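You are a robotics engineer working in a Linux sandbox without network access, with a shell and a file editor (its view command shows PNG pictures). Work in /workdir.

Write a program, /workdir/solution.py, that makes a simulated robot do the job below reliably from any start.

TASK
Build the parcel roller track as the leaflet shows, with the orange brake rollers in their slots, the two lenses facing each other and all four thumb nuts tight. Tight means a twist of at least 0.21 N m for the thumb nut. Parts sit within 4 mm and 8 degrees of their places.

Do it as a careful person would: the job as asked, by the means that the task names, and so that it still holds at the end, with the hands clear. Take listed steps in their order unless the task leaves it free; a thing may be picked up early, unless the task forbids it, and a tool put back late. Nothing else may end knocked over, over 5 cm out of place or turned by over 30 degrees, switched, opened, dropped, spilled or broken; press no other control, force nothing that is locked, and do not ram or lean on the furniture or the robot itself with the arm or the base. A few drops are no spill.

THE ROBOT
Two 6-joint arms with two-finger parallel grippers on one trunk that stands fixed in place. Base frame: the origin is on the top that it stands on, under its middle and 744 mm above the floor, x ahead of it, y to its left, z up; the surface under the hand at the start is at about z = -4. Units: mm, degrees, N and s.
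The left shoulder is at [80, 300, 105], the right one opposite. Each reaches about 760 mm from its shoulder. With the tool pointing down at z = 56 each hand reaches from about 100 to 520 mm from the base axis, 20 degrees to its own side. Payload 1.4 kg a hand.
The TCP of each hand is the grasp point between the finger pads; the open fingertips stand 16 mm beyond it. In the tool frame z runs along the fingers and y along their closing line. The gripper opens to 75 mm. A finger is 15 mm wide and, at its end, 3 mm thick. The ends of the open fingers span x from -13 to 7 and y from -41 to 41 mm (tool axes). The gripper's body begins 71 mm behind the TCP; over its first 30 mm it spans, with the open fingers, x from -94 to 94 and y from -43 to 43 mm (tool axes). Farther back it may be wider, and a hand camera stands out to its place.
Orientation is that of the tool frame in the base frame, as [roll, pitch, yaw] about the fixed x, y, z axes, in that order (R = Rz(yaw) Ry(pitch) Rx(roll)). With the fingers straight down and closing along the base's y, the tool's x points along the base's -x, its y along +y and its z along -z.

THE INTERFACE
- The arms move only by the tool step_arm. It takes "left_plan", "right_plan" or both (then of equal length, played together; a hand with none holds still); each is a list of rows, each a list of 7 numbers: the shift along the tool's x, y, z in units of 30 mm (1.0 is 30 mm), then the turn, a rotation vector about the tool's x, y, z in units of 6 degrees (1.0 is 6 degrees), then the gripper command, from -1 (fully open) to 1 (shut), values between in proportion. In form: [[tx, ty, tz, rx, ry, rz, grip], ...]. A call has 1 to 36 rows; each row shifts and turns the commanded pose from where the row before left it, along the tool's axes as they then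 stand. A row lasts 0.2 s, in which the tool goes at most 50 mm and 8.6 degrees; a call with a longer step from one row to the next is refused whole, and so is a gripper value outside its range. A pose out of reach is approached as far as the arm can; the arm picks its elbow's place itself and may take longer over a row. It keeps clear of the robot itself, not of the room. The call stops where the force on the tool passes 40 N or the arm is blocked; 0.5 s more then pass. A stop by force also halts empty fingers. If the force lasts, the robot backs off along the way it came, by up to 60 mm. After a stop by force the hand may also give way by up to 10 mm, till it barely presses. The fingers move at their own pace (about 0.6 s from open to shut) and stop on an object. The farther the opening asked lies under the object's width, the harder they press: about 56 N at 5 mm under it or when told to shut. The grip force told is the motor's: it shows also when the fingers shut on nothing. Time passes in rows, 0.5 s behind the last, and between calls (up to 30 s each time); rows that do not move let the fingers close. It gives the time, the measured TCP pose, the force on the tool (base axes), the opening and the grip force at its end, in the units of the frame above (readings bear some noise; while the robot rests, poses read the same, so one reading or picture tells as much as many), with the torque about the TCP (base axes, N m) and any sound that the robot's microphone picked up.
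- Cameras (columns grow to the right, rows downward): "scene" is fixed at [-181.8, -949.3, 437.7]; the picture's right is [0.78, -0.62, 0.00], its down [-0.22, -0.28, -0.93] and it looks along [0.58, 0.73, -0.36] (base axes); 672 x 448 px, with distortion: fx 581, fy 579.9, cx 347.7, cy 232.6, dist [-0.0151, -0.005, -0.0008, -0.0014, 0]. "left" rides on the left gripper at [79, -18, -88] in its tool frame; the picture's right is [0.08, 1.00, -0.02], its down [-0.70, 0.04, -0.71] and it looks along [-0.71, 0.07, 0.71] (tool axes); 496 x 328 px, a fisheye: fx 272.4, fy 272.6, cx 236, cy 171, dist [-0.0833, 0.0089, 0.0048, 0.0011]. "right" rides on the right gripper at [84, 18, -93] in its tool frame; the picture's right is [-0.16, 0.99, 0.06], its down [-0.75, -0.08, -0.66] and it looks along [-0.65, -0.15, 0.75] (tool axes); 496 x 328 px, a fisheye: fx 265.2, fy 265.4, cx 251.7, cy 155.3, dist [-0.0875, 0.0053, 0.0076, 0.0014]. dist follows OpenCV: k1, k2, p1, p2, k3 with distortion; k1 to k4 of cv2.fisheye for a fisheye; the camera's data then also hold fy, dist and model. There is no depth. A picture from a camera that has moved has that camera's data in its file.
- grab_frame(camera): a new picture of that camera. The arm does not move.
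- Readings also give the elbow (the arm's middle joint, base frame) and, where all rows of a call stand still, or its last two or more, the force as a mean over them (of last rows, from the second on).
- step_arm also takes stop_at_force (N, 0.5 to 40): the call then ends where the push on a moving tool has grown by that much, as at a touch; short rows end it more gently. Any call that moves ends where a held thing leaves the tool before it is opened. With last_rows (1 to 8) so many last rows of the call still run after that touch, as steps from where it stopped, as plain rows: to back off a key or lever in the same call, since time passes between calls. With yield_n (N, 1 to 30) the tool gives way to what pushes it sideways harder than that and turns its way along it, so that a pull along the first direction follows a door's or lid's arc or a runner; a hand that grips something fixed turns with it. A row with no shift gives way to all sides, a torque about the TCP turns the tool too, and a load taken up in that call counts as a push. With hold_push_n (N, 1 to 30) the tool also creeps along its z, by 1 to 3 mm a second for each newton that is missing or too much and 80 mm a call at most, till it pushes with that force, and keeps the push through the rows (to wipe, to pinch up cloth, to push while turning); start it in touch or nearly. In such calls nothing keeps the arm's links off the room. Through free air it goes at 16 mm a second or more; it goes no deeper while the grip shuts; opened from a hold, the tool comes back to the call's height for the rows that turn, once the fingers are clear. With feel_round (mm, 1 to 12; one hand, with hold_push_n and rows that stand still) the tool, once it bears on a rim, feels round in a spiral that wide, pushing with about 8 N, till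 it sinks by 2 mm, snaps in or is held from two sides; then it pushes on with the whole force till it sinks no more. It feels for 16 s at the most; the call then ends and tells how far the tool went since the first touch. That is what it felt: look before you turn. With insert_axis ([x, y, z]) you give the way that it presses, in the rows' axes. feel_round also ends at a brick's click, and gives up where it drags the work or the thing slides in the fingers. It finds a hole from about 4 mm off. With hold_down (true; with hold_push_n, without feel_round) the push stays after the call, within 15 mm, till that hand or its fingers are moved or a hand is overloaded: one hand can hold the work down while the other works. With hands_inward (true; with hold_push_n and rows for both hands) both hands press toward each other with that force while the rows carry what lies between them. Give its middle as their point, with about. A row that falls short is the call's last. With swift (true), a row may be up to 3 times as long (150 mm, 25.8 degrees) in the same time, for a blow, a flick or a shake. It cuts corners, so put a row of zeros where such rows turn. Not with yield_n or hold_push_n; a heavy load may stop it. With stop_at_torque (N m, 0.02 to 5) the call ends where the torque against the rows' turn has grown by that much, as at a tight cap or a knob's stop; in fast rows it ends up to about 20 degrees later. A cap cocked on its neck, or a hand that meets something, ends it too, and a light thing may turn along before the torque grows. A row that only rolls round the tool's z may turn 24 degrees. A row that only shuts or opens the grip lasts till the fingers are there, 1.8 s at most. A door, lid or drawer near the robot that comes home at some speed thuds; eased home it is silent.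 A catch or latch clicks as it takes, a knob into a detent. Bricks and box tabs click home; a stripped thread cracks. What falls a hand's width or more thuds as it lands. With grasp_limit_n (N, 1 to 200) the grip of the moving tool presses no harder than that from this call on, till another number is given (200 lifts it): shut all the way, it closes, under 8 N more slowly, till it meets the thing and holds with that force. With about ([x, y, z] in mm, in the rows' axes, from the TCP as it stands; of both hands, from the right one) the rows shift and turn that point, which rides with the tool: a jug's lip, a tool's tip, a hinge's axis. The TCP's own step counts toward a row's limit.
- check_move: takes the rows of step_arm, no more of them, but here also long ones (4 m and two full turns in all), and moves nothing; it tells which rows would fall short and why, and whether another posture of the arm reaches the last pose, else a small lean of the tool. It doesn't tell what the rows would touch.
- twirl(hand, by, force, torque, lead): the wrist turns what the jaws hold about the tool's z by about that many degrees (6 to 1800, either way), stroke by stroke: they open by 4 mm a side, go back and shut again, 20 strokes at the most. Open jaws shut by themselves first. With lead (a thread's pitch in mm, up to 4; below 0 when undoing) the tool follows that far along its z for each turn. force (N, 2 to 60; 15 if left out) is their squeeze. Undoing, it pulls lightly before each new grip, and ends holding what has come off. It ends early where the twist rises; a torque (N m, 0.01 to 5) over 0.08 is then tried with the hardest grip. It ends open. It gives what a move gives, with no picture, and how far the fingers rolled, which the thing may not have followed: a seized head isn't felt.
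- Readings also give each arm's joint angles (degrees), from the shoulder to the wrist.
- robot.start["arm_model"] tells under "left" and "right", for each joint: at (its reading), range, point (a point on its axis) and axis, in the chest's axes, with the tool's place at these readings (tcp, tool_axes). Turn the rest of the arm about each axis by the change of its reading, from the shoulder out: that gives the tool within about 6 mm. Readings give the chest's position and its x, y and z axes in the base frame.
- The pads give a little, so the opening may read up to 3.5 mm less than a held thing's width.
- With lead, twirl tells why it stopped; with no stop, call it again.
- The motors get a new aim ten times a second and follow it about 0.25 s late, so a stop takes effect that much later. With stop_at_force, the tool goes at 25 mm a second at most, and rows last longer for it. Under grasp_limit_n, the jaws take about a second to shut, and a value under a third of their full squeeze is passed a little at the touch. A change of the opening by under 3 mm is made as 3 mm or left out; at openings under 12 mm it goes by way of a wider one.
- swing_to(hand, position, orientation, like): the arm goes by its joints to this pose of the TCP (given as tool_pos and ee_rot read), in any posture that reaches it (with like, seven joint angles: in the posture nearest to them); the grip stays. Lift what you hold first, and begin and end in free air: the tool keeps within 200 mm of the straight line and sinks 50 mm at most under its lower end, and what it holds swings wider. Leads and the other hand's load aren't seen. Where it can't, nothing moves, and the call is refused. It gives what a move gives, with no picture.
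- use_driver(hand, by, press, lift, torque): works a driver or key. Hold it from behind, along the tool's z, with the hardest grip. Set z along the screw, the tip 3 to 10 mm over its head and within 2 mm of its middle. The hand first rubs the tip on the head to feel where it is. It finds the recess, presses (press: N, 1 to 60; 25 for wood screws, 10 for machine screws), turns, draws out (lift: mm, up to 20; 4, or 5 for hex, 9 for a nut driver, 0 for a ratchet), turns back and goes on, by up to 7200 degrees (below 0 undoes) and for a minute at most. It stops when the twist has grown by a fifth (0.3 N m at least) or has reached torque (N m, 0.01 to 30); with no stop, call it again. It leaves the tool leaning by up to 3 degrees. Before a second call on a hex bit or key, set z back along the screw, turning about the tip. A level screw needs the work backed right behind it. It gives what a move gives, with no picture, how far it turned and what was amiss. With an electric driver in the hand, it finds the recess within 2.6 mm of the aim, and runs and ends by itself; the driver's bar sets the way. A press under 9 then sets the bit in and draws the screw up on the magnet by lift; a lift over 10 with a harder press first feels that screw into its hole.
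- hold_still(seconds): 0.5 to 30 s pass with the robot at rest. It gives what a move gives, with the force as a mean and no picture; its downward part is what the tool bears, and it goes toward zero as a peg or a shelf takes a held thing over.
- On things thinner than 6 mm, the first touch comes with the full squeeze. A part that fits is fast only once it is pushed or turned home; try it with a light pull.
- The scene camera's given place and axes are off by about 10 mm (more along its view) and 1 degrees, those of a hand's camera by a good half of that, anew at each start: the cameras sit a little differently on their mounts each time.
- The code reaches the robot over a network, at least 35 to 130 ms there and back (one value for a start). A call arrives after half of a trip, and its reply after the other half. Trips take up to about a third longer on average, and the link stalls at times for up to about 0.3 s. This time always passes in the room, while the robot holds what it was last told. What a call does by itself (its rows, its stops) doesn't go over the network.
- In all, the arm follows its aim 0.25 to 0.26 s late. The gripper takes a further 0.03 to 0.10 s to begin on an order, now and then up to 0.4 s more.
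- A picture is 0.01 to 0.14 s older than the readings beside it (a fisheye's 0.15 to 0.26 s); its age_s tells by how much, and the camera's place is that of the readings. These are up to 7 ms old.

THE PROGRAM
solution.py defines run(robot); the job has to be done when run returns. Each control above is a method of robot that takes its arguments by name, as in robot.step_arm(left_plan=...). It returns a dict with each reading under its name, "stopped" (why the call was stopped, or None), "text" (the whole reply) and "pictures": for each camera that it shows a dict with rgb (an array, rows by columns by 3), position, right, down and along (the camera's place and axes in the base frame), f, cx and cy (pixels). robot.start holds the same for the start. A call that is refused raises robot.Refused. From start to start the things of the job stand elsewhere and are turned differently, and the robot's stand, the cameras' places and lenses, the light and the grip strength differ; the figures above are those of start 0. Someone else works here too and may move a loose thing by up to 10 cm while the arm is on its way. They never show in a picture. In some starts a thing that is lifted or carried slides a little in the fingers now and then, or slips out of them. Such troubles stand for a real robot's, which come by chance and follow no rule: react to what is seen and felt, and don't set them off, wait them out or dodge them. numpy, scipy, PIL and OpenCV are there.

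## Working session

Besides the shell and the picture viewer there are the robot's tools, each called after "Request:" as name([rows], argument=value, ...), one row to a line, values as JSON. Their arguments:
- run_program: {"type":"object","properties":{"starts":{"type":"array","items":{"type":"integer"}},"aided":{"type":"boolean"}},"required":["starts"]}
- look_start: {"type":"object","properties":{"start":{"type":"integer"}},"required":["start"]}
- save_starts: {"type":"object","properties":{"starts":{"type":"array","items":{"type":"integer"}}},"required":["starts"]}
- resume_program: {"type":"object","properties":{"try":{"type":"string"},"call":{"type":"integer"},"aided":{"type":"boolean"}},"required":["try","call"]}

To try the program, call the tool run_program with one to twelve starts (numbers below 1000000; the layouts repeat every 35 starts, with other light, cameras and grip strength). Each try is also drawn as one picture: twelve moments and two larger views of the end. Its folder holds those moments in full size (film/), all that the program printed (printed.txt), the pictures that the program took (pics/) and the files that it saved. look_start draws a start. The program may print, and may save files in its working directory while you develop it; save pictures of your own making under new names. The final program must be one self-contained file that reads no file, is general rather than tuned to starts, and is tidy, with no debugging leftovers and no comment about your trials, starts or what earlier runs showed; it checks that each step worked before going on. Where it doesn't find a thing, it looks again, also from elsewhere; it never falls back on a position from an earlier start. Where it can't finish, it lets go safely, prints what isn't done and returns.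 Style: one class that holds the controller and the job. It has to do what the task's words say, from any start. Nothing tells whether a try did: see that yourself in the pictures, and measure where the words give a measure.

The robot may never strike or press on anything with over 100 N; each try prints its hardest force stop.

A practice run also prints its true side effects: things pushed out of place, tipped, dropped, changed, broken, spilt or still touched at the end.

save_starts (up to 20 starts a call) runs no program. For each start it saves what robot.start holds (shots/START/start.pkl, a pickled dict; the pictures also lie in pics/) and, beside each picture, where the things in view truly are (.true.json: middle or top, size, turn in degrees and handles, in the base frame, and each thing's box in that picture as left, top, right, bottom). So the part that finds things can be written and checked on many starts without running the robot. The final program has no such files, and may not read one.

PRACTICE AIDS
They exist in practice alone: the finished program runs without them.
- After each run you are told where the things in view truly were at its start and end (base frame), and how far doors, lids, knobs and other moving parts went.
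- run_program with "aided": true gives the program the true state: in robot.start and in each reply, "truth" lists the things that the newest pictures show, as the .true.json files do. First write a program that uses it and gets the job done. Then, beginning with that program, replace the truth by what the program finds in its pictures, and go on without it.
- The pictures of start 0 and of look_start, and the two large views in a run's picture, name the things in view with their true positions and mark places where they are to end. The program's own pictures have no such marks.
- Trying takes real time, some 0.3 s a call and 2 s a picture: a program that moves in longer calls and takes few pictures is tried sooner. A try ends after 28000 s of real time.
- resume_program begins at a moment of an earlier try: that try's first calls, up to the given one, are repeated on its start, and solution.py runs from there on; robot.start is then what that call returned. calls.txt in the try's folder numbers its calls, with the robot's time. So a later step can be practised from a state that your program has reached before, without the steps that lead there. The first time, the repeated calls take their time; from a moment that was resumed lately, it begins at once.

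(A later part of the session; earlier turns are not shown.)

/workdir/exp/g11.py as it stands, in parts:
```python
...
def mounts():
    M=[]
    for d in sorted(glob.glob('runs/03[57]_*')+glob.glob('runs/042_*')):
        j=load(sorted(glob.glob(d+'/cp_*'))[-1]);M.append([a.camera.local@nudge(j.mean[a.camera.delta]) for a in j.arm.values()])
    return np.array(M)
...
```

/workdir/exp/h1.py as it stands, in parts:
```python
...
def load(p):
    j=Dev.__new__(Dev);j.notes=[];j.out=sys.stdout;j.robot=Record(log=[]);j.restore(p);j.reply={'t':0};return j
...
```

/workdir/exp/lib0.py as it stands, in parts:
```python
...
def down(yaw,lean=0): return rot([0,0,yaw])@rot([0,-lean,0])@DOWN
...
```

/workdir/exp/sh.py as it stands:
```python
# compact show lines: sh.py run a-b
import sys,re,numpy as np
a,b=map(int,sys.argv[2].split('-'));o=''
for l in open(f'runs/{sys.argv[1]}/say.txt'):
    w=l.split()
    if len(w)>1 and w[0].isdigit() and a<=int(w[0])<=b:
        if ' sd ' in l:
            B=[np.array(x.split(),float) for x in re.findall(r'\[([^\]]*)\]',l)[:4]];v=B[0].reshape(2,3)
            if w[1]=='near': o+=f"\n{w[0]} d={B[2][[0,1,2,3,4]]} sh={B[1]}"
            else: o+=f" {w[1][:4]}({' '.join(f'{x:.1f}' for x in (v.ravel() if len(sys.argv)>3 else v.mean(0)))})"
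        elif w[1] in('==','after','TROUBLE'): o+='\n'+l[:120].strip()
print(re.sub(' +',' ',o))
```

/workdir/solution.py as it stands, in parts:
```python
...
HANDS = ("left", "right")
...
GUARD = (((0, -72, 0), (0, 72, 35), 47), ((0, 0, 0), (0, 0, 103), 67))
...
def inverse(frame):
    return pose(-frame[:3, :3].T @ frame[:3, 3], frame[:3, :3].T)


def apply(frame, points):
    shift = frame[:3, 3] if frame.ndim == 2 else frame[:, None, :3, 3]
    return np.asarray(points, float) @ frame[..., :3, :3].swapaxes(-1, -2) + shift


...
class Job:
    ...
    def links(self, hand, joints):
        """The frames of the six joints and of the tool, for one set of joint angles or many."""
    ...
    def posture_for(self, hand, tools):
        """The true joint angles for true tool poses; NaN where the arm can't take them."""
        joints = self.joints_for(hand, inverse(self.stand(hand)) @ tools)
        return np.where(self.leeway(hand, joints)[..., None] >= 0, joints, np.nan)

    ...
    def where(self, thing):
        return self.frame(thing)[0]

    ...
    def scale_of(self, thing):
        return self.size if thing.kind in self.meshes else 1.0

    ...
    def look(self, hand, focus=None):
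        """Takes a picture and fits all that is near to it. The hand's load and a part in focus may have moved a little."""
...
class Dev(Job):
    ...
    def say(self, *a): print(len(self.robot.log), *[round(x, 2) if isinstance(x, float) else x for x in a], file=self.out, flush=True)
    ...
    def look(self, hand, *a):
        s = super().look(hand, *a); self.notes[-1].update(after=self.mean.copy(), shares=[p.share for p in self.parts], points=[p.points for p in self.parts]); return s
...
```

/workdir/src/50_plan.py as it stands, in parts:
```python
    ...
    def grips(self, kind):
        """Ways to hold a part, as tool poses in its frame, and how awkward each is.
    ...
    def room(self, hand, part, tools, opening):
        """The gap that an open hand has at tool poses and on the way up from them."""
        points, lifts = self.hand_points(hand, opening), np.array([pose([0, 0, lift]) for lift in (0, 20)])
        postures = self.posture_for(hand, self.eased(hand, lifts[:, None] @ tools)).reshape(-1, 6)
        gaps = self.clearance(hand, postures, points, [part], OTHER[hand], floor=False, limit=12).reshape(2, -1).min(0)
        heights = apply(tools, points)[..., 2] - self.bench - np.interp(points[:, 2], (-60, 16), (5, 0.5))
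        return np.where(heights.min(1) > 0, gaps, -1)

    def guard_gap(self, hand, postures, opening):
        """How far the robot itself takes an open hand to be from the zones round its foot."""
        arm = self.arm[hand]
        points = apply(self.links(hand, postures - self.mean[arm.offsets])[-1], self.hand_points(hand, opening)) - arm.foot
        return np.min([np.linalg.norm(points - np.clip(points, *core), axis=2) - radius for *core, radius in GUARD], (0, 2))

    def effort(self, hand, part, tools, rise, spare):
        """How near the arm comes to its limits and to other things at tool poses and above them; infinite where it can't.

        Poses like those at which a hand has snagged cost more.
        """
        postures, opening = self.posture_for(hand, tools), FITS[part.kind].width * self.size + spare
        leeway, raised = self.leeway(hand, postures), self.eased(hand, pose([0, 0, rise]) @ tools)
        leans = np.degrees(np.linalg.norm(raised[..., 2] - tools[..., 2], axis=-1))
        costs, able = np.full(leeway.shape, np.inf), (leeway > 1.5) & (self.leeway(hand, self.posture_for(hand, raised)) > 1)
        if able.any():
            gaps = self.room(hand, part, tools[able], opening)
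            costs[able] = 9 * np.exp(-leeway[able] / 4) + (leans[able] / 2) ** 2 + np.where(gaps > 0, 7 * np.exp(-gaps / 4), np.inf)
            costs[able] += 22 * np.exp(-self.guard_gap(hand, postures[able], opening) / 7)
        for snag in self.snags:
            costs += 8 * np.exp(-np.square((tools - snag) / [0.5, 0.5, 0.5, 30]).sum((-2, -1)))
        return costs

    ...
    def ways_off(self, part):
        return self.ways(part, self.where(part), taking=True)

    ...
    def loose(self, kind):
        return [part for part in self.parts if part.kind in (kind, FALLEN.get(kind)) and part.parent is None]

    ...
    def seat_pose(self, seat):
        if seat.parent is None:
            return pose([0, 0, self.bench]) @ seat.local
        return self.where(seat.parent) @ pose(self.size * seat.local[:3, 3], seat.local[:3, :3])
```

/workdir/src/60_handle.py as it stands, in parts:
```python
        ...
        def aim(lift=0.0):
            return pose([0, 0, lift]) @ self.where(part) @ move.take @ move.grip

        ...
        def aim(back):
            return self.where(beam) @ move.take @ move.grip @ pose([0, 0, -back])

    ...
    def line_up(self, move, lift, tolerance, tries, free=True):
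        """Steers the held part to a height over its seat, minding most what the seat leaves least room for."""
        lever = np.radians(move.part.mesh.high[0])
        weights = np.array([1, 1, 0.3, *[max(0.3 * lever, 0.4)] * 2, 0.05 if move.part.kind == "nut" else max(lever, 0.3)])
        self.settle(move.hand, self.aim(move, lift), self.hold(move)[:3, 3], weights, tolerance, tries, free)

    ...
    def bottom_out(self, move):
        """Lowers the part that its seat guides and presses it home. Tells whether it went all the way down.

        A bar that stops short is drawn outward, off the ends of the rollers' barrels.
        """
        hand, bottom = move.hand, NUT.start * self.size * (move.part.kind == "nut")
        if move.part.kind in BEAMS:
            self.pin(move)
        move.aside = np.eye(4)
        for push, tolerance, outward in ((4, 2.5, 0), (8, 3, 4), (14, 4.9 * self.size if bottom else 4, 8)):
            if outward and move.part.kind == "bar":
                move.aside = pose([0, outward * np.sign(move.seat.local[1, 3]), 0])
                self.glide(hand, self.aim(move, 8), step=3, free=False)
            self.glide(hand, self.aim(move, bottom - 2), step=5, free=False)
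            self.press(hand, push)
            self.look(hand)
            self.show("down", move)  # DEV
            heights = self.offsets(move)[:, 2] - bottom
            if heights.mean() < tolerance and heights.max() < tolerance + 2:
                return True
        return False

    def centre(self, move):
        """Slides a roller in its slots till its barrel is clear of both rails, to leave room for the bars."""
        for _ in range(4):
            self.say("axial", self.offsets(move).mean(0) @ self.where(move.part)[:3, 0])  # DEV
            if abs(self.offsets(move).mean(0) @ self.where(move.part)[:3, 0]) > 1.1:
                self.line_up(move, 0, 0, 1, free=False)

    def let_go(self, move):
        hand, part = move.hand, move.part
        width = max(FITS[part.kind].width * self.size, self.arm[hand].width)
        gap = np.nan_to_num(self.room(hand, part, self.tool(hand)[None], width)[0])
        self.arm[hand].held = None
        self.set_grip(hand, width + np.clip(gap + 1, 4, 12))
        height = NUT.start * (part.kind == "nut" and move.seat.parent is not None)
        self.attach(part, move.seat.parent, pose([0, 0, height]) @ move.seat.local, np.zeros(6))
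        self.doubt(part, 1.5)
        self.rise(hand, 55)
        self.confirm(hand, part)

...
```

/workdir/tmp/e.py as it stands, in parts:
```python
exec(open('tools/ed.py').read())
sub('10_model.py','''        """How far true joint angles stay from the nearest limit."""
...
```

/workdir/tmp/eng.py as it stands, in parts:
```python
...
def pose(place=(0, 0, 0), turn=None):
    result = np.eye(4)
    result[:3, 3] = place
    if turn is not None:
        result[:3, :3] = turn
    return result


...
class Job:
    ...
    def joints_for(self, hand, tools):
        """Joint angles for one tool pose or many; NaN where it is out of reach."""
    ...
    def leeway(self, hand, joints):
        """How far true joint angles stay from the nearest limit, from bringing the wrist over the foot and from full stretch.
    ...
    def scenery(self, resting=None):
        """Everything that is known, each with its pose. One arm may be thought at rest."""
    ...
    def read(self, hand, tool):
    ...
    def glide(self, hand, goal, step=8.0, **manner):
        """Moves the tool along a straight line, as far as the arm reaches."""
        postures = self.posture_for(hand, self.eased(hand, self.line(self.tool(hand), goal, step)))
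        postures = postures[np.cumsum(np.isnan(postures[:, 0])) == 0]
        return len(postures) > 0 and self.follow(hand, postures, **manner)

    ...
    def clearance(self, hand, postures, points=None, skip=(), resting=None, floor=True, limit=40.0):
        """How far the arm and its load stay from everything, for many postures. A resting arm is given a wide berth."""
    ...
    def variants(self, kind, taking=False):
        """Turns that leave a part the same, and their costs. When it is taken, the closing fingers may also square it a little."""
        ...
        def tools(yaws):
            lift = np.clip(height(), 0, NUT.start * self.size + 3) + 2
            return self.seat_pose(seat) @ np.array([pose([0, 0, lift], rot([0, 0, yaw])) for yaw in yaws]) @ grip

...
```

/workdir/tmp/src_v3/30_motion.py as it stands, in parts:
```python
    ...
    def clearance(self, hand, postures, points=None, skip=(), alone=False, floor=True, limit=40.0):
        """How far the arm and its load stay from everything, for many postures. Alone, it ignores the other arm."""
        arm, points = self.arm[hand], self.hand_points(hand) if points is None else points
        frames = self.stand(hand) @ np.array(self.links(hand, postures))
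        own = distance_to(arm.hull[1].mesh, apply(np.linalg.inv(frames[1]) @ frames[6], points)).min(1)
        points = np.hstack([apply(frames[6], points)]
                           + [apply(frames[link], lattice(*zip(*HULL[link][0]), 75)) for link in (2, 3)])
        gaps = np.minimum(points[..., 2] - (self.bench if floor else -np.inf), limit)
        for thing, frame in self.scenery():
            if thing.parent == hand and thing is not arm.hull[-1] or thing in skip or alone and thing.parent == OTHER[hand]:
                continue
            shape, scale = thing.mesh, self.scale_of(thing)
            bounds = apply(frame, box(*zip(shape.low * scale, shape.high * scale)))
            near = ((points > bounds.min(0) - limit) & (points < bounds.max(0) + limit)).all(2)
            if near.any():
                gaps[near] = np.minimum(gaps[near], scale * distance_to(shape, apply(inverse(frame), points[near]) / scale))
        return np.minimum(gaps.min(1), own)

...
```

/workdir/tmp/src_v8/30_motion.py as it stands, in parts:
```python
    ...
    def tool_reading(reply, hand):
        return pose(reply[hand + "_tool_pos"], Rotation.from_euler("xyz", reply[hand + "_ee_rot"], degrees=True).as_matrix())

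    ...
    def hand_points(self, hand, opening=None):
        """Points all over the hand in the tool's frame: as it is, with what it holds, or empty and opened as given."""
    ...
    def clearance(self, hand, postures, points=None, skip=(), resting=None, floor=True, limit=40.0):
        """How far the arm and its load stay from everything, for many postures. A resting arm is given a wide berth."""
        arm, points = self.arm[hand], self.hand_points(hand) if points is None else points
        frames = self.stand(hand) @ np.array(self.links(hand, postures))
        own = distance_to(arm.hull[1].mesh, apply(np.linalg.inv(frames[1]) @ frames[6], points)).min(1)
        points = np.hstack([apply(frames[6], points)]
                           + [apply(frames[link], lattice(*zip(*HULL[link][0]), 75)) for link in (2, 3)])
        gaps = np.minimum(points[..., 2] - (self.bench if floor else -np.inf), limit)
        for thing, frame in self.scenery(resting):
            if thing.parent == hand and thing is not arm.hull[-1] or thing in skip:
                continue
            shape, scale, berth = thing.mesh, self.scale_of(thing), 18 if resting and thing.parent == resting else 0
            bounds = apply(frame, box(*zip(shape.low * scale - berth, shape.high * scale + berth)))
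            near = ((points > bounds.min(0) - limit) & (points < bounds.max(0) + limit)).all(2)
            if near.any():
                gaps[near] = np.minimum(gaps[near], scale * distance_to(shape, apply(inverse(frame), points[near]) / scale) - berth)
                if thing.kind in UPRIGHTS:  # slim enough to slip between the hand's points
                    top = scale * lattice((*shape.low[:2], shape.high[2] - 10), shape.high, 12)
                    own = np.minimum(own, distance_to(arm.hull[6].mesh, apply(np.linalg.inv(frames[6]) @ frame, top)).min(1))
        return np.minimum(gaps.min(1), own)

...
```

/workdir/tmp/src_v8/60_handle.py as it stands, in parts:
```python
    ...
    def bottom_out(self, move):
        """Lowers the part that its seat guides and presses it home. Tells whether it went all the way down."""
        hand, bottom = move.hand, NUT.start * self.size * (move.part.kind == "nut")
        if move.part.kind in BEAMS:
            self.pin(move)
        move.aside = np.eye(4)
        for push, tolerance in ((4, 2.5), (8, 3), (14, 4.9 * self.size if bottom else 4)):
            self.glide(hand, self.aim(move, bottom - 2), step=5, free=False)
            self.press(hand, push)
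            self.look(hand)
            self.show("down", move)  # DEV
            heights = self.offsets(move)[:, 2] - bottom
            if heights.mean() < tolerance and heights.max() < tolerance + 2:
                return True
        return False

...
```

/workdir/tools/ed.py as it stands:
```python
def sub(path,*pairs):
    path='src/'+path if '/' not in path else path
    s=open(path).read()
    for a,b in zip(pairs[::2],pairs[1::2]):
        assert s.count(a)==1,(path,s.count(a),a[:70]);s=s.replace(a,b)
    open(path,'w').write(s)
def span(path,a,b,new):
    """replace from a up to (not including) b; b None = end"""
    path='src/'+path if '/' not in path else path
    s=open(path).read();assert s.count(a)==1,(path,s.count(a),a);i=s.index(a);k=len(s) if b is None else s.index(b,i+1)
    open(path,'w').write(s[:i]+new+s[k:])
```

View /workdir/tmp/a.png

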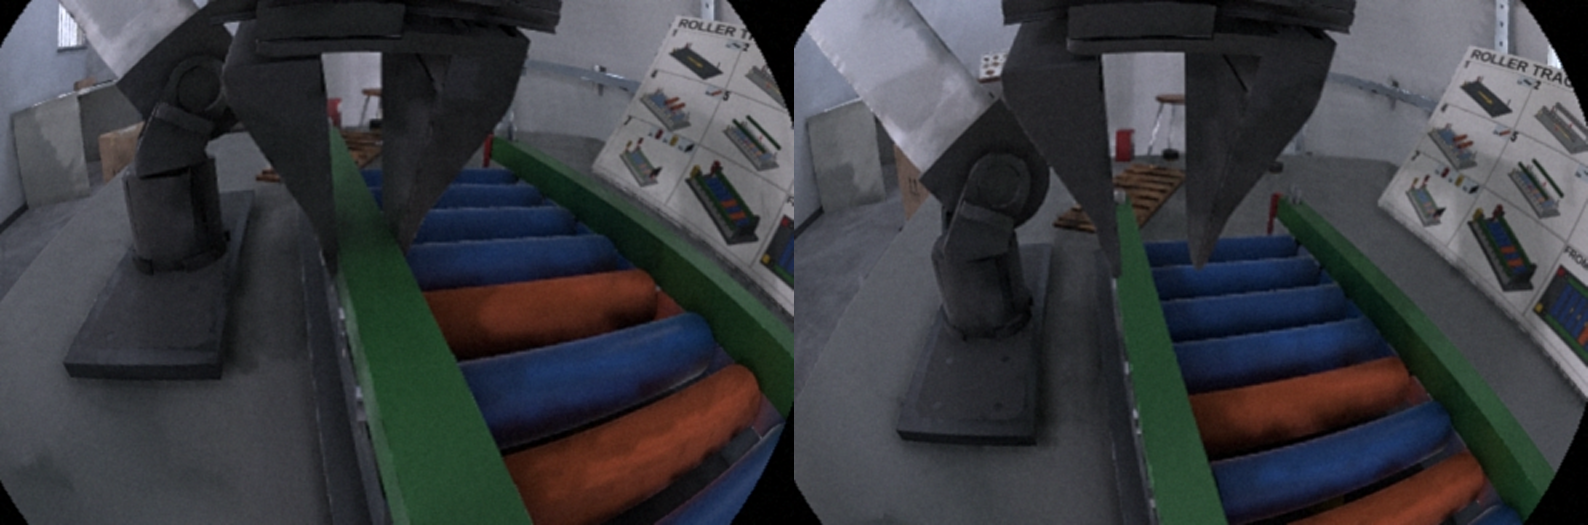

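```bash
cd /workdir; python3 - <<'E'
exec(open('tools/ed.py').read())
sub('src/60_handle.py',
'''Tells whether it went all the way down.

        A bar that stops short is drawn outward, off the ends of the rollers' barrels.
        """
''','''Tells whether it went all the way down."""
''',
'''        for push, tolerance, outward in ((4, 2.5, 0), (8, 3, 4), (14, 4.9 * self.size if bottom else 4, 8)):
            if outward and move.part.kind == "bar":
                move.aside = pose([0, outward * np.sign(move.seat.local[1, 3]), 0])
                self.glide(hand, self.aim(move, 8), step=3, free=False)
''','''        for push, tolerance in ((4, 2.5), (8, 3), (14, 4.9 * self.size if bottom else 4)):
''')
E
python3 build.py part u_nut runs/045_start503/cp_0199_roller.pkl; sed -n 58,80p src/20_vision.py; cat src/10_model.py | sed -n 1,174p
```

```text
    # ---- Fitting models to pictures

    def scenery(self, resting=None):
        """Everything that is known, each with its pose. One arm may be thought at rest."""
        things = [(part, self.where(part)) for part in self.parts]
        things += [(thing, pose([0, 0, self.bench])) for thing in self.furniture]
        for hand, arm in self.arm.items():
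            posture = REST[hand] if hand == resting else self.posture(hand)
            frames = [*self.stand(hand) @ np.array(self.links(hand, posture)), pose(arm.foot)]
            things += [(arm.fingers, frames[6])] + [(body, frames[min(link, 6)]) for link, body in arm.hull.items()]
        return things

    def stage(self, shot):
        """Everything that may show in a picture, each with its pose in the camera's frame.

        A camera sees its own hand's load always the same way, and so always with the same error: the bias.
        """
        arm = self.arm[shot.hand]
        back = inverse(self.where(arm.camera))
        return [(thing, back @ frame @ nudge(self.mean[arm.bias]) if thing is arm.held else back @ frame)
                for thing, frame in self.scenery() if thing is not arm.hull[7]]


    # ---- Kinematics

    def links(self, hand, joints):
        """The frames of the six joints and of the tool, for one set of joint angles or many."""
        frames = [pose(self.arm[hand].foot)]
        for offset, axis, angle in zip(LINKS, AXES, np.radians(joints).T[..., None, None]):
            cross = np.zeros((4, 4))
            cross[:3, :3] = np.cross(np.eye(3), axis)
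            frames.append(frames[-1] @ (pose(offset) + np.sin(angle) * cross + (1 - np.cos(angle)) * (cross @ cross)))
        return frames[1:] + [frames[-1] @ pose(TCP)]

    def joints_for(self, hand, tools):
        """Joint angles for one tool pose or many; NaN where it is out of reach."""
        turn = tools[..., :3, :3]
        wrist = tools[..., :3, 3] - turn @ TCP - self.arm[hand].foot
        swing = np.arctan2(wrist[..., 1], wrist[..., 0])
        cos, sin = np.cos(swing)[..., None], np.sin(swing)[..., None]
        outward, across = cos * turn[..., 0, :] + sin * turn[..., 1, :], cos * turn[..., 1, :] - sin * turn[..., 0, :]
        pitch = np.arctan2(outward[..., 2], turn[..., 2, 2]) % (2 * np.pi)
        out = np.hypot(wrist[..., 0], wrist[..., 1]) - LINKS[1, 0] - LINKS[4, 2] * np.sin(pitch)
        up = wrist[..., 2] - LINKS[1, 2] - LINKS[4, 2] * np.cos(pitch)
        upper, fore = np.linalg.norm(LINKS[2:4], axis=1)
        cosine = (out ** 2 + up ** 2 - upper ** 2 - fore ** 2) / (2 * upper * fore)
        bend = np.arccos(np.where(np.abs(cosine) < 1, cosine, np.nan))
        shoulder = np.arctan2(out, up) - np.arctan2(fore * np.sin(bend), upper + fore * np.cos(bend))
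        elbow = bend - np.arctan2(LINKS[3, 0], LINKS[3, 2])
        return np.degrees(np.stack([swing, shoulder, elbow, pitch - shoulder - elbow,
                                    -np.arcsin(np.clip(across[..., 2], -1, 1)),
                                    np.arctan2(across[..., 0], across[..., 1])], -1))

    def torques(self, hand, joints, weights):
        """What the joints bear in N m under weights, each given as (link, N, place on the link)."""
        frames = np.array(self.links(hand, joints))
        axes, torques = np.einsum("kij,kj->ki", frames[:6, :3, :3], AXES), np.zeros(6)
        for link, weight, place in weights:
            levers = apply(frames[link], place) - frames[:6, :3, 3]
            torques += weight / 1000 * np.cross(levers, axes)[:, 2] * (np.arange(6) <= link)
        return torques

    def stand(self, hand):
        """Takes the arm from where it is read to stand to where it truly stands."""
        arm = self.arm[hand]
        return pose(arm.foot) @ nudge(self.mean[arm.stand]) @ pose(-arm.foot)

    def posture(self, hand):
        """The true joint angles."""
        arm = self.arm[hand]
        return arm.joints + arm.sag - PLAY * arm.play + self.mean[arm.offsets] + self.mean[arm.slack]

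    def posture_for(self, hand, tools):
        """The true joint angles for true tool poses; NaN where the arm can't take them."""
        joints = self.joints_for(hand, inverse(self.stand(hand)) @ tools)
        return np.where(self.leeway(hand, joints)[..., None] >= 0, joints, np.nan)

    def leeway(self, hand, joints):
        """How far true joint angles stay from the nearest limit, from bringing the wrist over the foot and from full stretch.

        A stand that seems shifted outward doesn't add to the arm's reach.
        """
        offsets, shift = self.mean[self.arm[hand].offsets], complex(*self.mean[self.arm[hand].stand][:2])
        margins = np.minimum(joints - np.maximum(offsets, 0) - LIMITS[0], LIMITS[1] - joints + np.minimum(offsets, 0))
        spans = np.exp(-1j * np.radians(np.cumsum(joints[..., 1:4], -1))) * (LINKS[2:5] @ (1, 0, 1j))  # outward + 1j * upward
        outreach = LINKS[1, 0] + spans.real.sum(-1)
        reserve = np.abs(spans[..., :2]).sum(-1) - np.abs(spans[..., :2].sum(-1))
        reserve -= 1.1 * np.maximum((shift * np.exp(-1j * np.radians(joints[..., 0]))).real, 0)
        return np.min([margins.min(-1), (outreach - 35) / 4, 1.3 * reserve], 0)

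    def eased(self, hand, tools):
        """Tool poses, leaned outward about the load or the fingertips as far as the wrist's limit requires."""
        arm, shape, tools = self.arm[hand], tools.shape, tools.reshape(-1, 4, 4).copy()
        point = arm.held.local[:3, 3] if arm.held else np.array([0, 0, FINGER[0][0]])
        pivots, most = apply(tools, [point])[:, 0], LIMITS[1, 3] + min(self.mean[arm.offsets][3], 0) - 1.5
        for _ in range(5):
            joints = np.nan_to_num(self.joints_for(hand, inverse(self.stand(hand)) @ tools))
            swing, lean = np.radians(joints[:, 0]), 0.7 * np.clip(joints[:, [3]] - most, 0, 7)
            turns = Rotation.from_rotvec(lean * np.column_stack([np.sin(swing), -np.cos(swing), 0 * swing]), degrees=True)
            tools[:, :3, :3] = turns.as_matrix() @ tools[:, :3, :3]
            tools[:, :3, 3] = pivots - tools[:, :3, :3] @ point
        return tools.reshape(shape)

    # ---- The estimate

    def unknowns(self, spreads, values=0.0):
        """Adds unknowns to the filter and returns where they stand in it."""
        first, count = len(self.mean), len(spreads)
        self.mean = np.append(self.mean, np.zeros(count) + values)
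        self.cov = np.pad(self.cov, (0, count))
        self.cov[first:, first:] = np.diag(np.square(spreads))
        return slice(first, first + count)

    def loosen(self, where, spreads, keep=1.0):
        """Keeps a share of what is known of some unknowns and adds doubt to them."""
        keep = np.zeros(len(spreads)) + keep
        self.mean[where] *= keep
        self.cov[where] *= keep[:, None]
        self.cov[:, where] *= keep
        self.cov[where, where] += np.diag(np.square(spreads))

    def observe(self, slopes, surplus, noise):
        """Updates the estimate by how far some measurements exceed what it foretold."""
        gain = self.cov @ slopes.T @ np.linalg.inv(slopes @ self.cov @ slopes.T + np.diag(np.square(noise)))
        self.mean, self.cov = self.mean + gain @ surplus, self.cov - gain @ slopes @ self.cov

    @property
    def size(self):
        return self.mean[0]

    @property
    def bench(self):
        return self.mean[1]

    def tool_frame(self, hand):
        """The tool's true pose and how it moves with each unknown."""
        arm, stand = self.arm[hand], self.stand(hand)
        frames = stand @ np.array(self.links(hand, self.posture(hand)))
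        axes = np.einsum("kij,kj->ki", frames[:6, :3, :3], AXES)
        slopes = np.zeros((6, len(self.mean)))
        slopes[:, arm.slack] = slopes[:, arm.offsets] = np.hstack([np.radians(np.cross(frames[:6, :3, 3], axes)), axes]).T
        slopes[:, arm.stand] = adjoint(stand @ pose(arm.foot))
        return frames[-1], slopes

    def frame(self, thing):
        """A thing's true pose and how it moves with each unknown. It rides on the bench, a hand or another part."""
        if thing.parent is None:
            below, slopes = pose((0, 0, self.bench)), np.zeros((6, len(self.mean)))
            slopes[2, 1] = 1
        elif thing.parent in HANDS:
            below, slopes = self.tool_frame(thing.parent)
        else:
            below, slopes = self.frame(thing.parent)
            slopes[:3, 0] += below[:3, :3] @ thing.local[:3, 3]
            below = below @ pose((self.size - 1) * thing.local[:3, 3])
        delta = self.mean[thing.delta]
        shifted = below @ thing.local @ pose(delta[:3])
        slopes[:, thing.delta] = adjoint(shifted)
        return shifted @ pose(turn=rot(delta[3:])), slopes

    def where(self, thing):
        return self.frame(thing)[0]

    def tool(self, hand):
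        return self.tool_frame(hand)[0]

    def new_thing(self, kind, parent, local, spreads):
        return Record(kind=kind, parent=parent, local=local, delta=self.unknowns(spreads), mesh=self.meshes.get(kind),
                      share=None, points=0, sides=np.zeros(4))

    def attach(self, thing, parent, local, spreads):
        thing.parent, thing.local = parent, local
        self.loosen(thing.delta, spreads, keep=0.0)

    def recast(self, beam, kind):
        """Counts an upright beam as a fallen one, or the other way round, just as it lies."""
        change = toppled(kind, self.size) if kind in FALLEN else inverse(toppled(beam.kind, self.size))
        beam.kind, beam.mesh = kind, self.meshes[kind]
        self.attach(beam, beam.parent, beam.local @ nudge(self.mean[beam.delta]) @ change, [3, 3, 3, 1, 1, 1])

    def allow_slip(self, part, spreads):
        """Adds doubt to a held part's pose: shifts and turns between the pads, in the tool's axes."""
        root = adjoint(inverse(part.local) @ pose(PADS)) * spreads
        self.cov[part.delta, part.delta] += root @ root.T

    def doubt(self, part, amount):
        """Allows for a part having moved by about so many mm."""
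        if part.parent in HANDS:
            self.allow_slip(part, np.minimum(amount, [50, 0.5, 50, 0.5, 50, 0.5]) * [1, 0.2, 1.3, 0.6, 2.2, 0.5])
        elif part.parent is None:
            self.loosen(part.delta, self.lying(part.kind, amount))
        else:
            self.loosen(part.delta, amount * np.append(np.full(4, 0.7), np.full(2, min(40 / SIGNS[part.kind].reach, 1))))

    def scale_of(self, thing):
        return self.size if thing.kind in self.meshes else 1.0
```

Request:
resume_program(try="045_start503", call=199, aided=true)

```text
start 503: the program ran to its end; ended at 1029 s after 368 calls; force stops 0; side effects: none; picture: runs/049_start503/film.png
truly, at the start (base frame, mm): track base middle [233.0, 183.0, 31.0], turned -89.0 degrees; slotted rail middle [411.0, 403.0, 8.0], turned -94.0 degrees; guide bar middle [474.0, 455.0, 1.0], turned -99.0 degrees; slotted rail middle [440.0, -54.0, 8.0], turned -84.0 degrees; guide bar middle [491.0, -49.0, 1.0], turned -89.0 degrees; roller middle [228.0, 616.0, 11.0], turned -118.0 degrees; roller middle [329.0, -255.0, 11.0], turned -89.0 degrees; roller middle [174.0, 513.0, 11.0], turned -118.0 degrees; roller middle [326.0, -81.0, 11.0], turned -89.0 degrees; brake roller middle [147.0, 461.0, 11.0], turned -118.0 degrees; roller middle [328.0, -197.0, 11.0], turned -89.0 degrees; brake roller middle [201.0, 564.0, 11.0], turned -118.0 degrees; roller middle [327.0, -139.0, 11.0], turned -89.0 degrees; end stop middle [215.0, -343.0, 34.0], turned 75.0 degrees; light sensor middle [329.0, 633.0, 16.0], turned 41.0 degrees; reflector middle [193.0, 707.0, 16.0], turned 68.0 degrees
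truly, at the end (base frame, mm): track base middle [233.0, 183.0, 31.0], turned -89.0 degrees; slotted rail middle [162.0, 183.0, 21.0], turned 91.0 degrees; guide bar middle [302.0, 183.0, 48.0], turned 91.0 degrees; slotted rail middle [303.0, 185.0, 21.0], turned -89.0 degrees; guide bar middle [164.0, 182.0, 48.0], turned -89.0 degrees; roller middle [231.0, 310.0, 29.0], turned 91.0 degrees; roller middle [233.0, 57.0, 29.0], turned -89.0 degrees; roller middle [230.0, 275.0, 29.0], turned -89.0 degrees; roller middle [231.0, 238.0, 29.0], turned -89.0 degrees; brake roller middle [234.0, 94.0, 29.0], turned -89.0 degrees; roller middle [234.0, 202.0, 29.0], turned -89.0 degrees; brake roller middle [233.0, 166.0, 29.0], turned -89.0 degrees; roller middle [234.0, 130.0, 29.0], turned -90.0 degrees; end stop middle [215.0, -343.0, 34.0], turned 75.0 degrees; light sensor middle [329.0, 633.0, 16.0], turned 41.0 degrees; reflector middle [193.0, 707.0, 16.0], turned 68.0 degrees
Not done: nut, nut, nut, nut, reflector, sensor, stop
```

```bash
cd /workdir; D=$(ls -d runs/* | tail -1); echo $D; grep -E "axial|after|TROUBLE" $D/say.txt | awk '{if($2=="axial") printf "%s ",$3; else print "->",$5,$6}'; python3 exp/sh.py ${D#runs/} 0-900 x | tail -6 | cut -c1-420
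```

```text
runs/049_start503
-2.86 -2.58 -2.73 -2.83 -> [-1.82 -0.09
-1.88 -1.65 -2.14 -2.24 -> [ 0.56
-1.49 -0.6 -0.6 -0.6 -> [-1.27 1.04
1.76 1.45 1.16 1.25 -> [0.55 0.57
-0.8 -0.8 -0.8 -0.8 -> [-0.91 0.39
-2.05 -1.8 -1.79 -1.61 -> [-1.72 0.57
-3.24 -0.88 -0.88 -0.88 -> [-0.58 1.28
-1.42 -1.23 -1.33 -1.34 -> [-0.64 0.7
-> [ 0.
-> [-0. -0.34
277 == bar left 2.77 [ 0.1 0. -0.99] [-1.05 0. 22.99] [474.17 452.88] to [ 0. 69.] True t 870.3 hove(-3.2 -0.9 63.9 -3.6 -0.9 64.5)
294 d=[ 0.1 -0.1 -0.1 0. -0.4] sh=[0.99 0.59] watc(-1.1 0.8 48.4 2.9 0.9 43.2) set(0.7 -0.0 42.4 0.4 -0.0 40.1) in(0.1 0.4 39.2 -0.0 0.4 33.6) sunk(-0.7 -0.3 30.3 -0.8 -0.3 29.9) sunk(-0.6 0.9 20.2 0.4 0.9 20.3) down(-0.6 -0.7 2.9 -0.9 -0.7 1.9)
321 after 0 0.81 [ 0. -1.29 -0.13 0.21 0.01 0.05] base [ 6.26 -0.83 0. 0. 0. 2.9 ]
321 == bar right 4.3 [ 0.41 0. -0.91] [-4.07 0. 22.19] [491.67 -50.29] to [ 0. -69.] True t 941.9 hove(-1.1 -0.4 65.2 -2.3 -0.4 65.3)
339 d=[ 0. 0.3 -0.3 -0. -0.1] sh=[0.95 0.45] watc(0.8 -0.5 45.6 2.2 -0.4 44.5) set(-0.1 0.6 42.7 0.2 0.6 38.5) in(0.3 1.9 42.2 0.6 1.9 38.6) sunk(-0.2 0.2 29.6 -1.0 0.2 31.1) sunk(-0.8 -0.0 19.8 0.7 -0.0 19.8) down(0.2 -0.8 1.7 -0.9 -0.8 1.5)
364 after 0 0.98 [-0. -0.34 -0.08 0.1 -0.04 0.15] base [ 5.09 -1.46 0. 0. 0. 2.73]
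```

```bash
cd /workdir; python3 - <<'E'
exec(open('tools/ed.py').read())
span('src/60_handle.py','    def centre(self, move):','    def let_go(self, move):','''    def centre(self, move):
        """Slides a roller in its slots till its barrel leaves room for both bars. While it sticks, the aim runs farther ahead."""
        for tries in range(5):
            shift = (inverse(self.seat_pose(move.seat)) @ self.where(move.part))[0, 3]
            self.say("axial", shift)  # DEV
            if abs(shift) < 1.1:
                break
            move.aside = pose([-shift * (tries > 0), 0, 0]) @ move.aside
            self.line_up(move, 1, 0, 1, free=False)
            self.look(move.hand)

''')
sub('src/30_motion.py','''            shape, scale, berth = thing.mesh, self.scale_of(thing), 18 if resting and thing.parent == resting else 0
''','''            shape, scale = thing.mesh, self.scale_of(thing)
            berth = 18 if resting and thing.parent == resting and thing is not self.arm[resting].hull[-1] else 0
''')
span('src/50_plan.py','    def guard_gap(self','    def effort(self','''    def guard_gap(self, hand, postures, opening):
        """How far the robot itself takes an open hand to be from the zones round its feet."""
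        points = apply(self.links(hand, postures - self.mean[self.arm[hand].offsets])[-1], self.hand_points(hand, opening))
        return np.min([np.linalg.norm(points - np.clip(points, *core + arm.foot), axis=2) - radius
                       for arm in self.arm.values() for *core, radius in GUARD], (0, 2))

''')
E
python3 build.py full; grep -n -A12 "def centre" solution.py | head -14; cat > exp/g51.py <<'E'
exec(open("exp/g11.py").read())
def one(a):
    cp,kind=a;j=load(cp);j.snags=[];o=[]
    for m in M[PICK]:
        for arm,mm in zip(j.arm.values(),m): arm.camera.local=mm;j.mean[arm.camera.delta]=0
        for p in j.loose(kind):
            w=j.ways_off(p);G,aw=j.grips(kind);c=w.costs+aw;s=f'{cp[5:17]} {kind} {j.where(p)[:2,3].round()}'
            for h,hand in enumerate(HANDS):
                b=c[h].argmin();T=(j.where(p)@w.turns[h,b]@G[b])[None]
                s+=f' | {c[h,b]:.0f}'
                if np.isfinite(c[h,b]): s+=f' z{T[0,:3,2]} room {j.room(hand,p,T,35)[0]:.0f} guard {j.guard_gap(hand,j.posture_for(hand,T),35)[0]:.0f}'
            o.append(s)
    return '\n'.join(o)
M=mounts();o=np.argsort(M[:,:,0,3].mean(1));PICK=o[[0,-1]]
print('\n'.join(par(one,[('runs/045_start202/cp_0938_nut.pkl',k) for k in('nut','sensor')]+[(sorted(glob.glob(f'runs/{r}/cp_*_nut.pkl'))[-1],k) for r,k in (('042_start227','sensor'),('045_start261','reflector'))])))
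E
OMP_NUM_THREADS=1 python3 exp/g51.py
```

```text
1813:    def centre(self, move):
1814-        """Slides a roller in its slots till its barrel leaves room for both bars. While it sticks, the aim runs farther ahead."""
1815-        for tries in range(5):
1816-            shift = (inverse(self.seat_pose(move.seat)) @ self.where(move.part))[0, 3]
1817-            self.say("axial", shift)  # DEV
1818-            if abs(shift) < 1.1:
1819-                break
1820-            move.aside = pose([-shift * (tries > 0), 0, 0]) @ move.aside
1821-            self.line_up(move, 1, 0, 1, free=False)
1822-            self.look(move.hand)
1823-
1824-    def let_go(self, move):
1825-        hand, part = move.hand, move.part

045_start202 sensor [503. 605.] | 2 z[ 0.38  0.15 -0.91] room 12 guard 320 | inf
045_start202 sensor [503. 605.] | 2 z[ 0.38  0.15 -0.91] room 12 guard 305 | inf
042_start227 sensor [108. 407.] | 22 z[-0.51 -0.29 -0.81] room 12 guard 5 | inf
042_start227 sensor [108. 407.] | 26 z[-0.51 -0.29 -0.81] room 1 guard 5 | inf
045_start261 reflector [-19. 275.] | 13 z[ 0.22  0.45 -0.87] room 9 guard 22 | inf
045_start261 reflector [-19. 275.] | 13 z[ 0.22  0.45 -0.87] room 9 guard 22 | inf
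```

```bash
cd /workdir; sed -i '$d' exp/g51.py; echo "print('\n'.join(par(one,[(sorted(glob.glob(f'runs/{r}/cp_*_{s}.pkl'))[0],k) for r,s,k in (('045_start202','nut','nut'),('031_start132','rail','nut'))])))" >> exp/g51.py; OMP_NUM_THREADS=1 python3 exp/g51.py; grep -E "==|TROUBLE" runs/031_start132/say.txt | head -5 | cut -c1-150; grep -l "sensor can't be reached" runs/*/say.txt
```

```text
045_start202 nut [102. 549.] | 0 z[ 0. -0. -1.] room 12 guard 97 | inf
045_start202 nut [ 464. -333.] | inf | 0 z[ 0.  0. -1.] room 12 guard 245
045_start202 nut [344. 712.] | 1 z[ 0.1   0.18 -0.98] room 12 guard 283 | inf
045_start202 nut [ 126. -250.] | inf | 61 z[-0.5  -0.   -0.87] room 1 guard -6
045_start202 nut [102. 549.] | 0 z[ 0. -0. -1.] room 12 guard 97 | inf
045_start202 nut [ 464. -333.] | inf | 0 z[ 0.  0. -1.] room 12 guard 236
045_start202 nut [344. 712.] | 1 z[ 0.1   0.18 -0.98] room 12 guard 266 | inf
045_start202 nut [ 126. -250.] | inf | 53 z[-0.41 -0.   -0.91] room 1 guard -5
031_start132 nut [ 464. -329.] | inf | 0 z[ 0.  0. -1.] room 12 guard 244
031_start132 nut [105. 544.] | 0 z[ 0.  0. -1.] room 12 guard 99 | inf
031_start132 nut [344. 706.] | 1 z[ 0.1   0.18 -0.98] room 12 guard 281 | inf
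031_start132 nut [ 129. -247.] | inf | 30 z[-0.41 -0.   -0.91] room 0 guard -0
031_start132 nut [ 464. -329.] | inf | 0 z[ 0.  0. -1.] room 12 guard 234
031_start132 nut [105. 544.] | 0 z[ 0.  0. -1.] room 12 guard 99 | inf
031_start132 nut [344. 706.] | 1 z[ 0.1   0.18 -0.98] room 12 guard 264 | inf
031_start132 nut [ 129. -247.] | inf | 29 z[-0.41 -0.   -0.91] room 2 guard -0
118 == rail left 2.54 [ 0.  0. -1.] [-0.    0.   20.66] [413.87 388.08] to [ 0. 69.] True t 232.2
160 == rail right 3.72 [ 0.21  0.   -0.98] [-0.83  0.   20.62] [472.36 -73.86] to [  0. -69.] True t 307.7
174 TROUBLE the rail isn't where it should be
267 TROUBLE no rail is seen
347 TROUBLE no rail is seen
runs/037_start157/say.txt
```

```bash
cd /workdir; cat > exp/g52.py <<'E'
exec(open("exp/g11.py").read())
j=load(sorted(glob.glob('runs/045_start202/cp_*_nut.pkl'))[0]);j.snags=[]
p=min(j.loose('nut'),key=lambda p:np.linalg.norm(j.where(p)[:2,3]-(126,-250)))
T,ex=j.variants('nut',True);G,aw=j.grips('nut');tools=(j.where(p)@T[:,None]@G).reshape(-1,4,4);hand='left'
q=j.posture_for(hand,tools);ok=j.leeway(hand,q)>1.5;tools,q=tools[ok],q[ok];print(ok.sum())
g=j.guard_gap(hand,q,35);r=j.room(hand,p,tools,35);print(g.max(),r.max())
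sc=j.scenery('right');full=j.scenery
for b in list(np.argsort(-g)[:3])+list(np.argsort(-r)[:3]):
    o=[]
    for n,x in enumerate(sc):
        j.scenery=lambda r=None:[x];c=j.clearance(hand,q[b][None],j.hand_points(hand,35),[p],'right',floor=False,limit=12)[0]
        if c<11: o.append((n,x[0].kind,x[0].parent if isinstance(x[0].parent,str) else '',round(c)))
    print(tools[b,:3,2],tools[b,:3,1],q[b],round(g[b]),round(r[b]),o)
print(len(sc),[j.mean[a.stand] for a in j.arm.values()])
E
OMP_NUM_THREADS=1 python3 exp/g52.py; RAW=1 OMP_NUM_THREADS=1 python3 exp/ov.py 045_start202 3 1 940-949
```

```text
756
-3.1843646316569902 nan
[-0.6  -0.52 -0.61] [ 0.49 -0.84  0.24] [-73.65  46.52  75.56  29.23  46.92  70.01] -3 -1 [(42, 'arm', 'right', 6), (43, 'arm', 'right', -13)]
[-0.61 -0.52 -0.59] [ 0.49 -0.84  0.24] [-73.21  46.62  76.11  28.24  48.55  70.02] -3 -1 [(42, 'arm', 'right', 7), (43, 'arm', 'right', -11)]
[-0.63 -0.53 -0.57] [ 0.49 -0.84  0.24] [-72.78  46.76  76.63  27.23  50.17  70.01] -3 -1 [(42, 'arm', 'right', 9), (43, 'arm', 'right', -9)]
[ 0.26 -0.64 -0.72] [0.96 0.26 0.12] [-87.66  39.32  86.16  12.58 -12.89  -5.32] -41 -1 [(42, 'arm', 'right', -23), (43, 'arm', 'right', -39)]
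[ 0.06 -0.59 -0.8 ] [ 0.96  0.26 -0.12] [-82.51  42.62  77.16  23.8    2.08 -10.84] -28 -1 [(42, 'arm', 'right', -13), (43, 'arm', 'right', -38)]
[ 0.03 -0.51 -0.86] [ 0.96  0.26 -0.12] [-82.15  48.08  65.15  36.27   3.38 -10.26] -33 -1 [(42, 'arm', 'right', -16), (43, 'arm', 'right', -38)]
48 [array([ 8.8 ,  0.92,  0.01, -0.02, -1.11,  0.  ]), array([15.77,  1.29, -2.75, -0.08, -0.42,  0.  ])]
```

View /workdir/tmp/a.png

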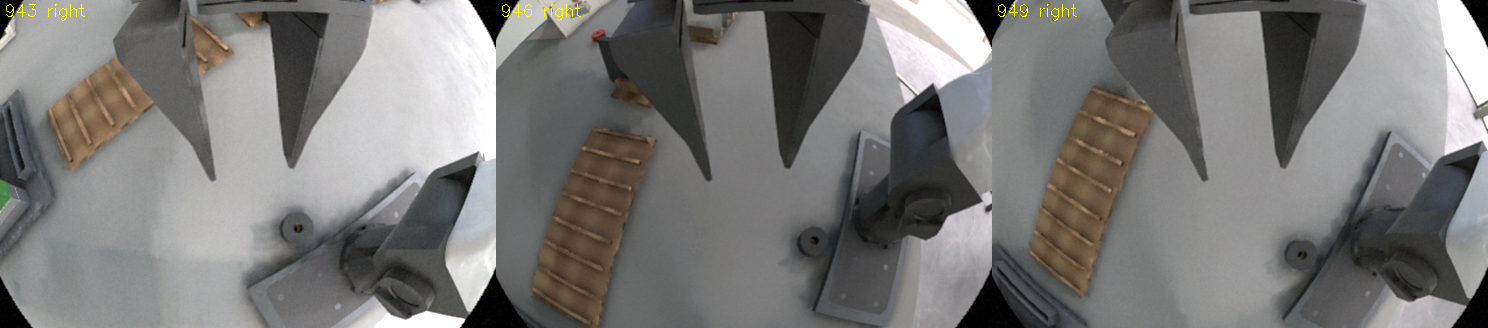

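```bash
cd /workdir; cp tmp/src_v8/30_motion.py src/30_motion.py; python3 - <<'E'
exec(open('tools/ed.py').read())
span('src/50_plan.py','    def guard_gap(self','    def effort(self','''    def guard_gap(self, hand, postures, opening):
        """How far the robot itself takes an open hand to be from the zones round its foot."""
        arm = self.arm[hand]
        points = apply(self.links(hand, postures - self.mean[arm.offsets])[-1], self.hand_points(hand, opening)) - arm.foot
        return np.min([np.linalg.norm(points - np.clip(points, *core), axis=2) - radius for *core, radius in GUARD], (0, 2))

''')
E
python3 build.py full; cat > exp/g53.py <<'E'
exec(open("exp/g11.py").read())
j=load('runs/045_start202/cp_0979_nut.pkl');j.snags=[];hand='right';arm=j.arm[hand]
p=j.loose('nut')[0];print(j.where(p)[:3,3],j.mean[arm.offsets],j.mean[arm.stand])
def gg(Tread,op):
    H=j.hand_points(hand,op);P=apply(Tread,H)-arm.foot;o=''
    for *core,r in GUARD:
        d=np.linalg.norm(P-np.clip(P,*core),axis=1)-r;o+=f' {d.min():.1f}@{H[d.argmin()].round()}'
    return o
log=pickle.load(open('runs/045_start202/rec.pkl','rb'))['log']
for i in range(972,992):
    n,a,rep=log[i-1]
    if n!='grab_frame' and isinstance(rep,dict): T=Job.tool_reading(rep,hand);print(i,n[:5],T[:3,3],j.joints_for(hand,T).round(),rep['right_width'],gg(T,rep['right_width']),'REF' if 'out of reach' in rep['text'] else '')
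T,ex=j.variants('nut',True);G,aw=j.grips('nut');tools=(j.where(p)@T[:,None]@G).reshape(-1,4,4)
q=j.posture_for(hand,tools);ok=j.leeway(hand,q)>1.5;tools,q=tools[ok],q[ok];print(ok.sum())
g=j.guard_gap(hand,q,35);r=j.room(hand,p,tools,35);e=j.effort(hand,p,tools,25,8)
for b in list(np.argsort(-g)[:6])+list(np.argsort(e)[:2]): print(tools[b,:3,2],tools[b,:3,1],q[b].round(),round(r[b],1),round(e[b],1),gg(j.links(hand,q[b]-j.mean[arm.offsets])[-1],35))
E
OMP_NUM_THREADS=1 python3 exp/g53.py
```

```text
[ 130.78 -248.15   -5.39] [ 0.06 -0.16 -0.38  4.01  0.37  0.32] [19.45  3.1  -2.54 -0.05 -0.5   0.  ]
972 step_ [ 141.4 -249.    75.8] [  5. -10. 134.  78. -11.  16.] 34.6  22.6@[  8. -20.  16.] 6.2@[  8. -20.  16.] REF
973 swing [ 141.7 -248.6   75.9] [  5. -10. 134.  78. -11.  16.] 34.6  22.9@[  8. -20.  16.] 6.7@[  8. -20.  16.] 
974 step_ [ 141.7 -248.7   76. ] [  5. -10. 134.  78. -11.  16.] 41.8  22.1@[  8. -23.  16.] 4.2@[  8. -23.  16.] 
975 step_ [ 142.4 -248.4   97.3] [  5. -18. 132.  81. -11.  16.] 41.8  33.7@[  8. -23.  16.] 6.6@[  8. -26.   8.] 
976 step_ [ 136.9 -249.    74.1] [  6. -10. 135.  78. -10.  17.] 34.6  17.9@[  8. -20.  16.] 2.1@[  8. -20.  16.] REF
977 swing [ 137.2 -248.9   74.1] [  6. -10. 135.  78. -10.  17.] 34.6  18.2@[  8. -20.  16.] 2.4@[  8. -20.  16.] 
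978 step_ [ 137.2 -248.9   74.1] [  6. -10. 135.  78. -11.  17.] 41.8  17.3@[  8. -23.  16.] -0.1@[  8. -23.  16.] 
979 step_ [ 137.7 -249.2   96.1] [  6. -19. 132.  81. -10.  17.] 41.8  29.2@[  8. -23.  16.] 1.7@[  8. -26.   8.] 
980 step_ [ 129.5 -250.7   74.4] [  5.  -9. 135.  79. -10.  17.] 34.6  11.3@[  8. -20.  16.] -5.5@[  8. -20.  16.] 
981 swing [ 129.3 -251.    74.3] [  5.  -9. 135.  79. -10.  17.] 34.6  11.0@[  8. -20.  16.] -5.9@[  8. -20.  16.] 
983 step_ [ 124.2 -250.8   24.1] [  5.  -3. 143.  65. -10.  18.] 34.6  -1.7@[  8. -20.  16.] -10.3@[  8. -20.  16.] 
985 step_ [ 129.1 -251.    24.1] [  5.  -4. 143.  65. -10.  17.] 34.6  3.7@[  8. -20.  16.] -5.9@[  8. -20.  16.] 
986 step_ [ 124.5 -251.1    6.6] [  5.   0. 145.  60. -10.  17.] 34.6  -0.8@[  8. -20.  16.] -9.9@[  8. -20.  16.] 
987 step_ [ 126.1 -250.9    5.6] [  5.   1. 145.  60. -10.  17.] 34.6  0.8@[  8. -20.  16.] -8.4@[  8. -20.  16.] 
988 step_ [ 126.1 -250.9    5.7] [  5.   0. 145.  60. -10.  17.] 26.5  1.8@[  8. -16.  16.] -5.2@[  8. -16.  16.] 
989 step_ [ 126.8 -250.7   55.2] [  5.  -7. 139.  74. -10.  17.] 26.5  3.1@[  8. -16.  16.] -4.8@[  8. -16.  16.] 
991 step_ [228.3 -70.9 114.7] [ 78.  -4. 120.  55.  30. -65.] 26.5  138.3@[-35.  57. -56.] 156.8@[-35.  57. -68.] 
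2027
[-0.14 -0.28 -0.95] [-0.25  0.94 -0.24] [ 42. -12. 146.  63.   6.  29.] -1.0 inf  1.6@[ 8. 22.  8.] 1.1@[  8. -20.  16.]
[-0.04 -0.26 -0.96] [-0.25  0.94 -0.24] [ 46. -19. 148.  63.   8.  32.] -1.0 inf  1.3@[ 8. 22.  8.] 0.3@[ 72.   2. -96.]
[-0.24 -0.3  -0.92] [-0.25  0.94 -0.24] [ 39.  -5. 144.  64.   5.  27.] -1.0 inf  1.4@[ 8. 20. 16.] 0.0@[  8. -20.  16.]
[-0.34 -0.32 -0.89] [-0.25  0.94 -0.24] [ 36.   1. 141.  65.   3.  25.] -1.0 inf  0.7@[ 8. 20. 16.] -1.1@[  8. -20.  16.]
[-0.21 -0.12 -0.97] [-0.    0.99 -0.12] [ 27. -17. 148.  63.   0.  28.] -6.0 inf  7.8@[  8. -20.  16.] -1.8@[  8. -20.  16.]
[-0.1  -0.24 -0.96] [-0.    0.97 -0.24] [ 38. -18. 148.  64.   7.  39.] -1.0 inf  6.8@[  8. -20.  16.] -1.9@[  8. -38. -40.]
[-0.48  0.13 -0.87] [0.26 0.97 0.  ] [  5.   0. 145.  63. -10.  18.] 0.9 76.2  1.2@[  8. -20.  16.] -8.1@[  8. -20.  16.]
[-0.57  0.15 -0.81] [0.26 0.97 0.  ] [  4.   8. 143.  65. -11.  15.] 0.8 90.7  -0.1@[  8. -20.  16.] -9.4@[  8. -20.  16.]
```

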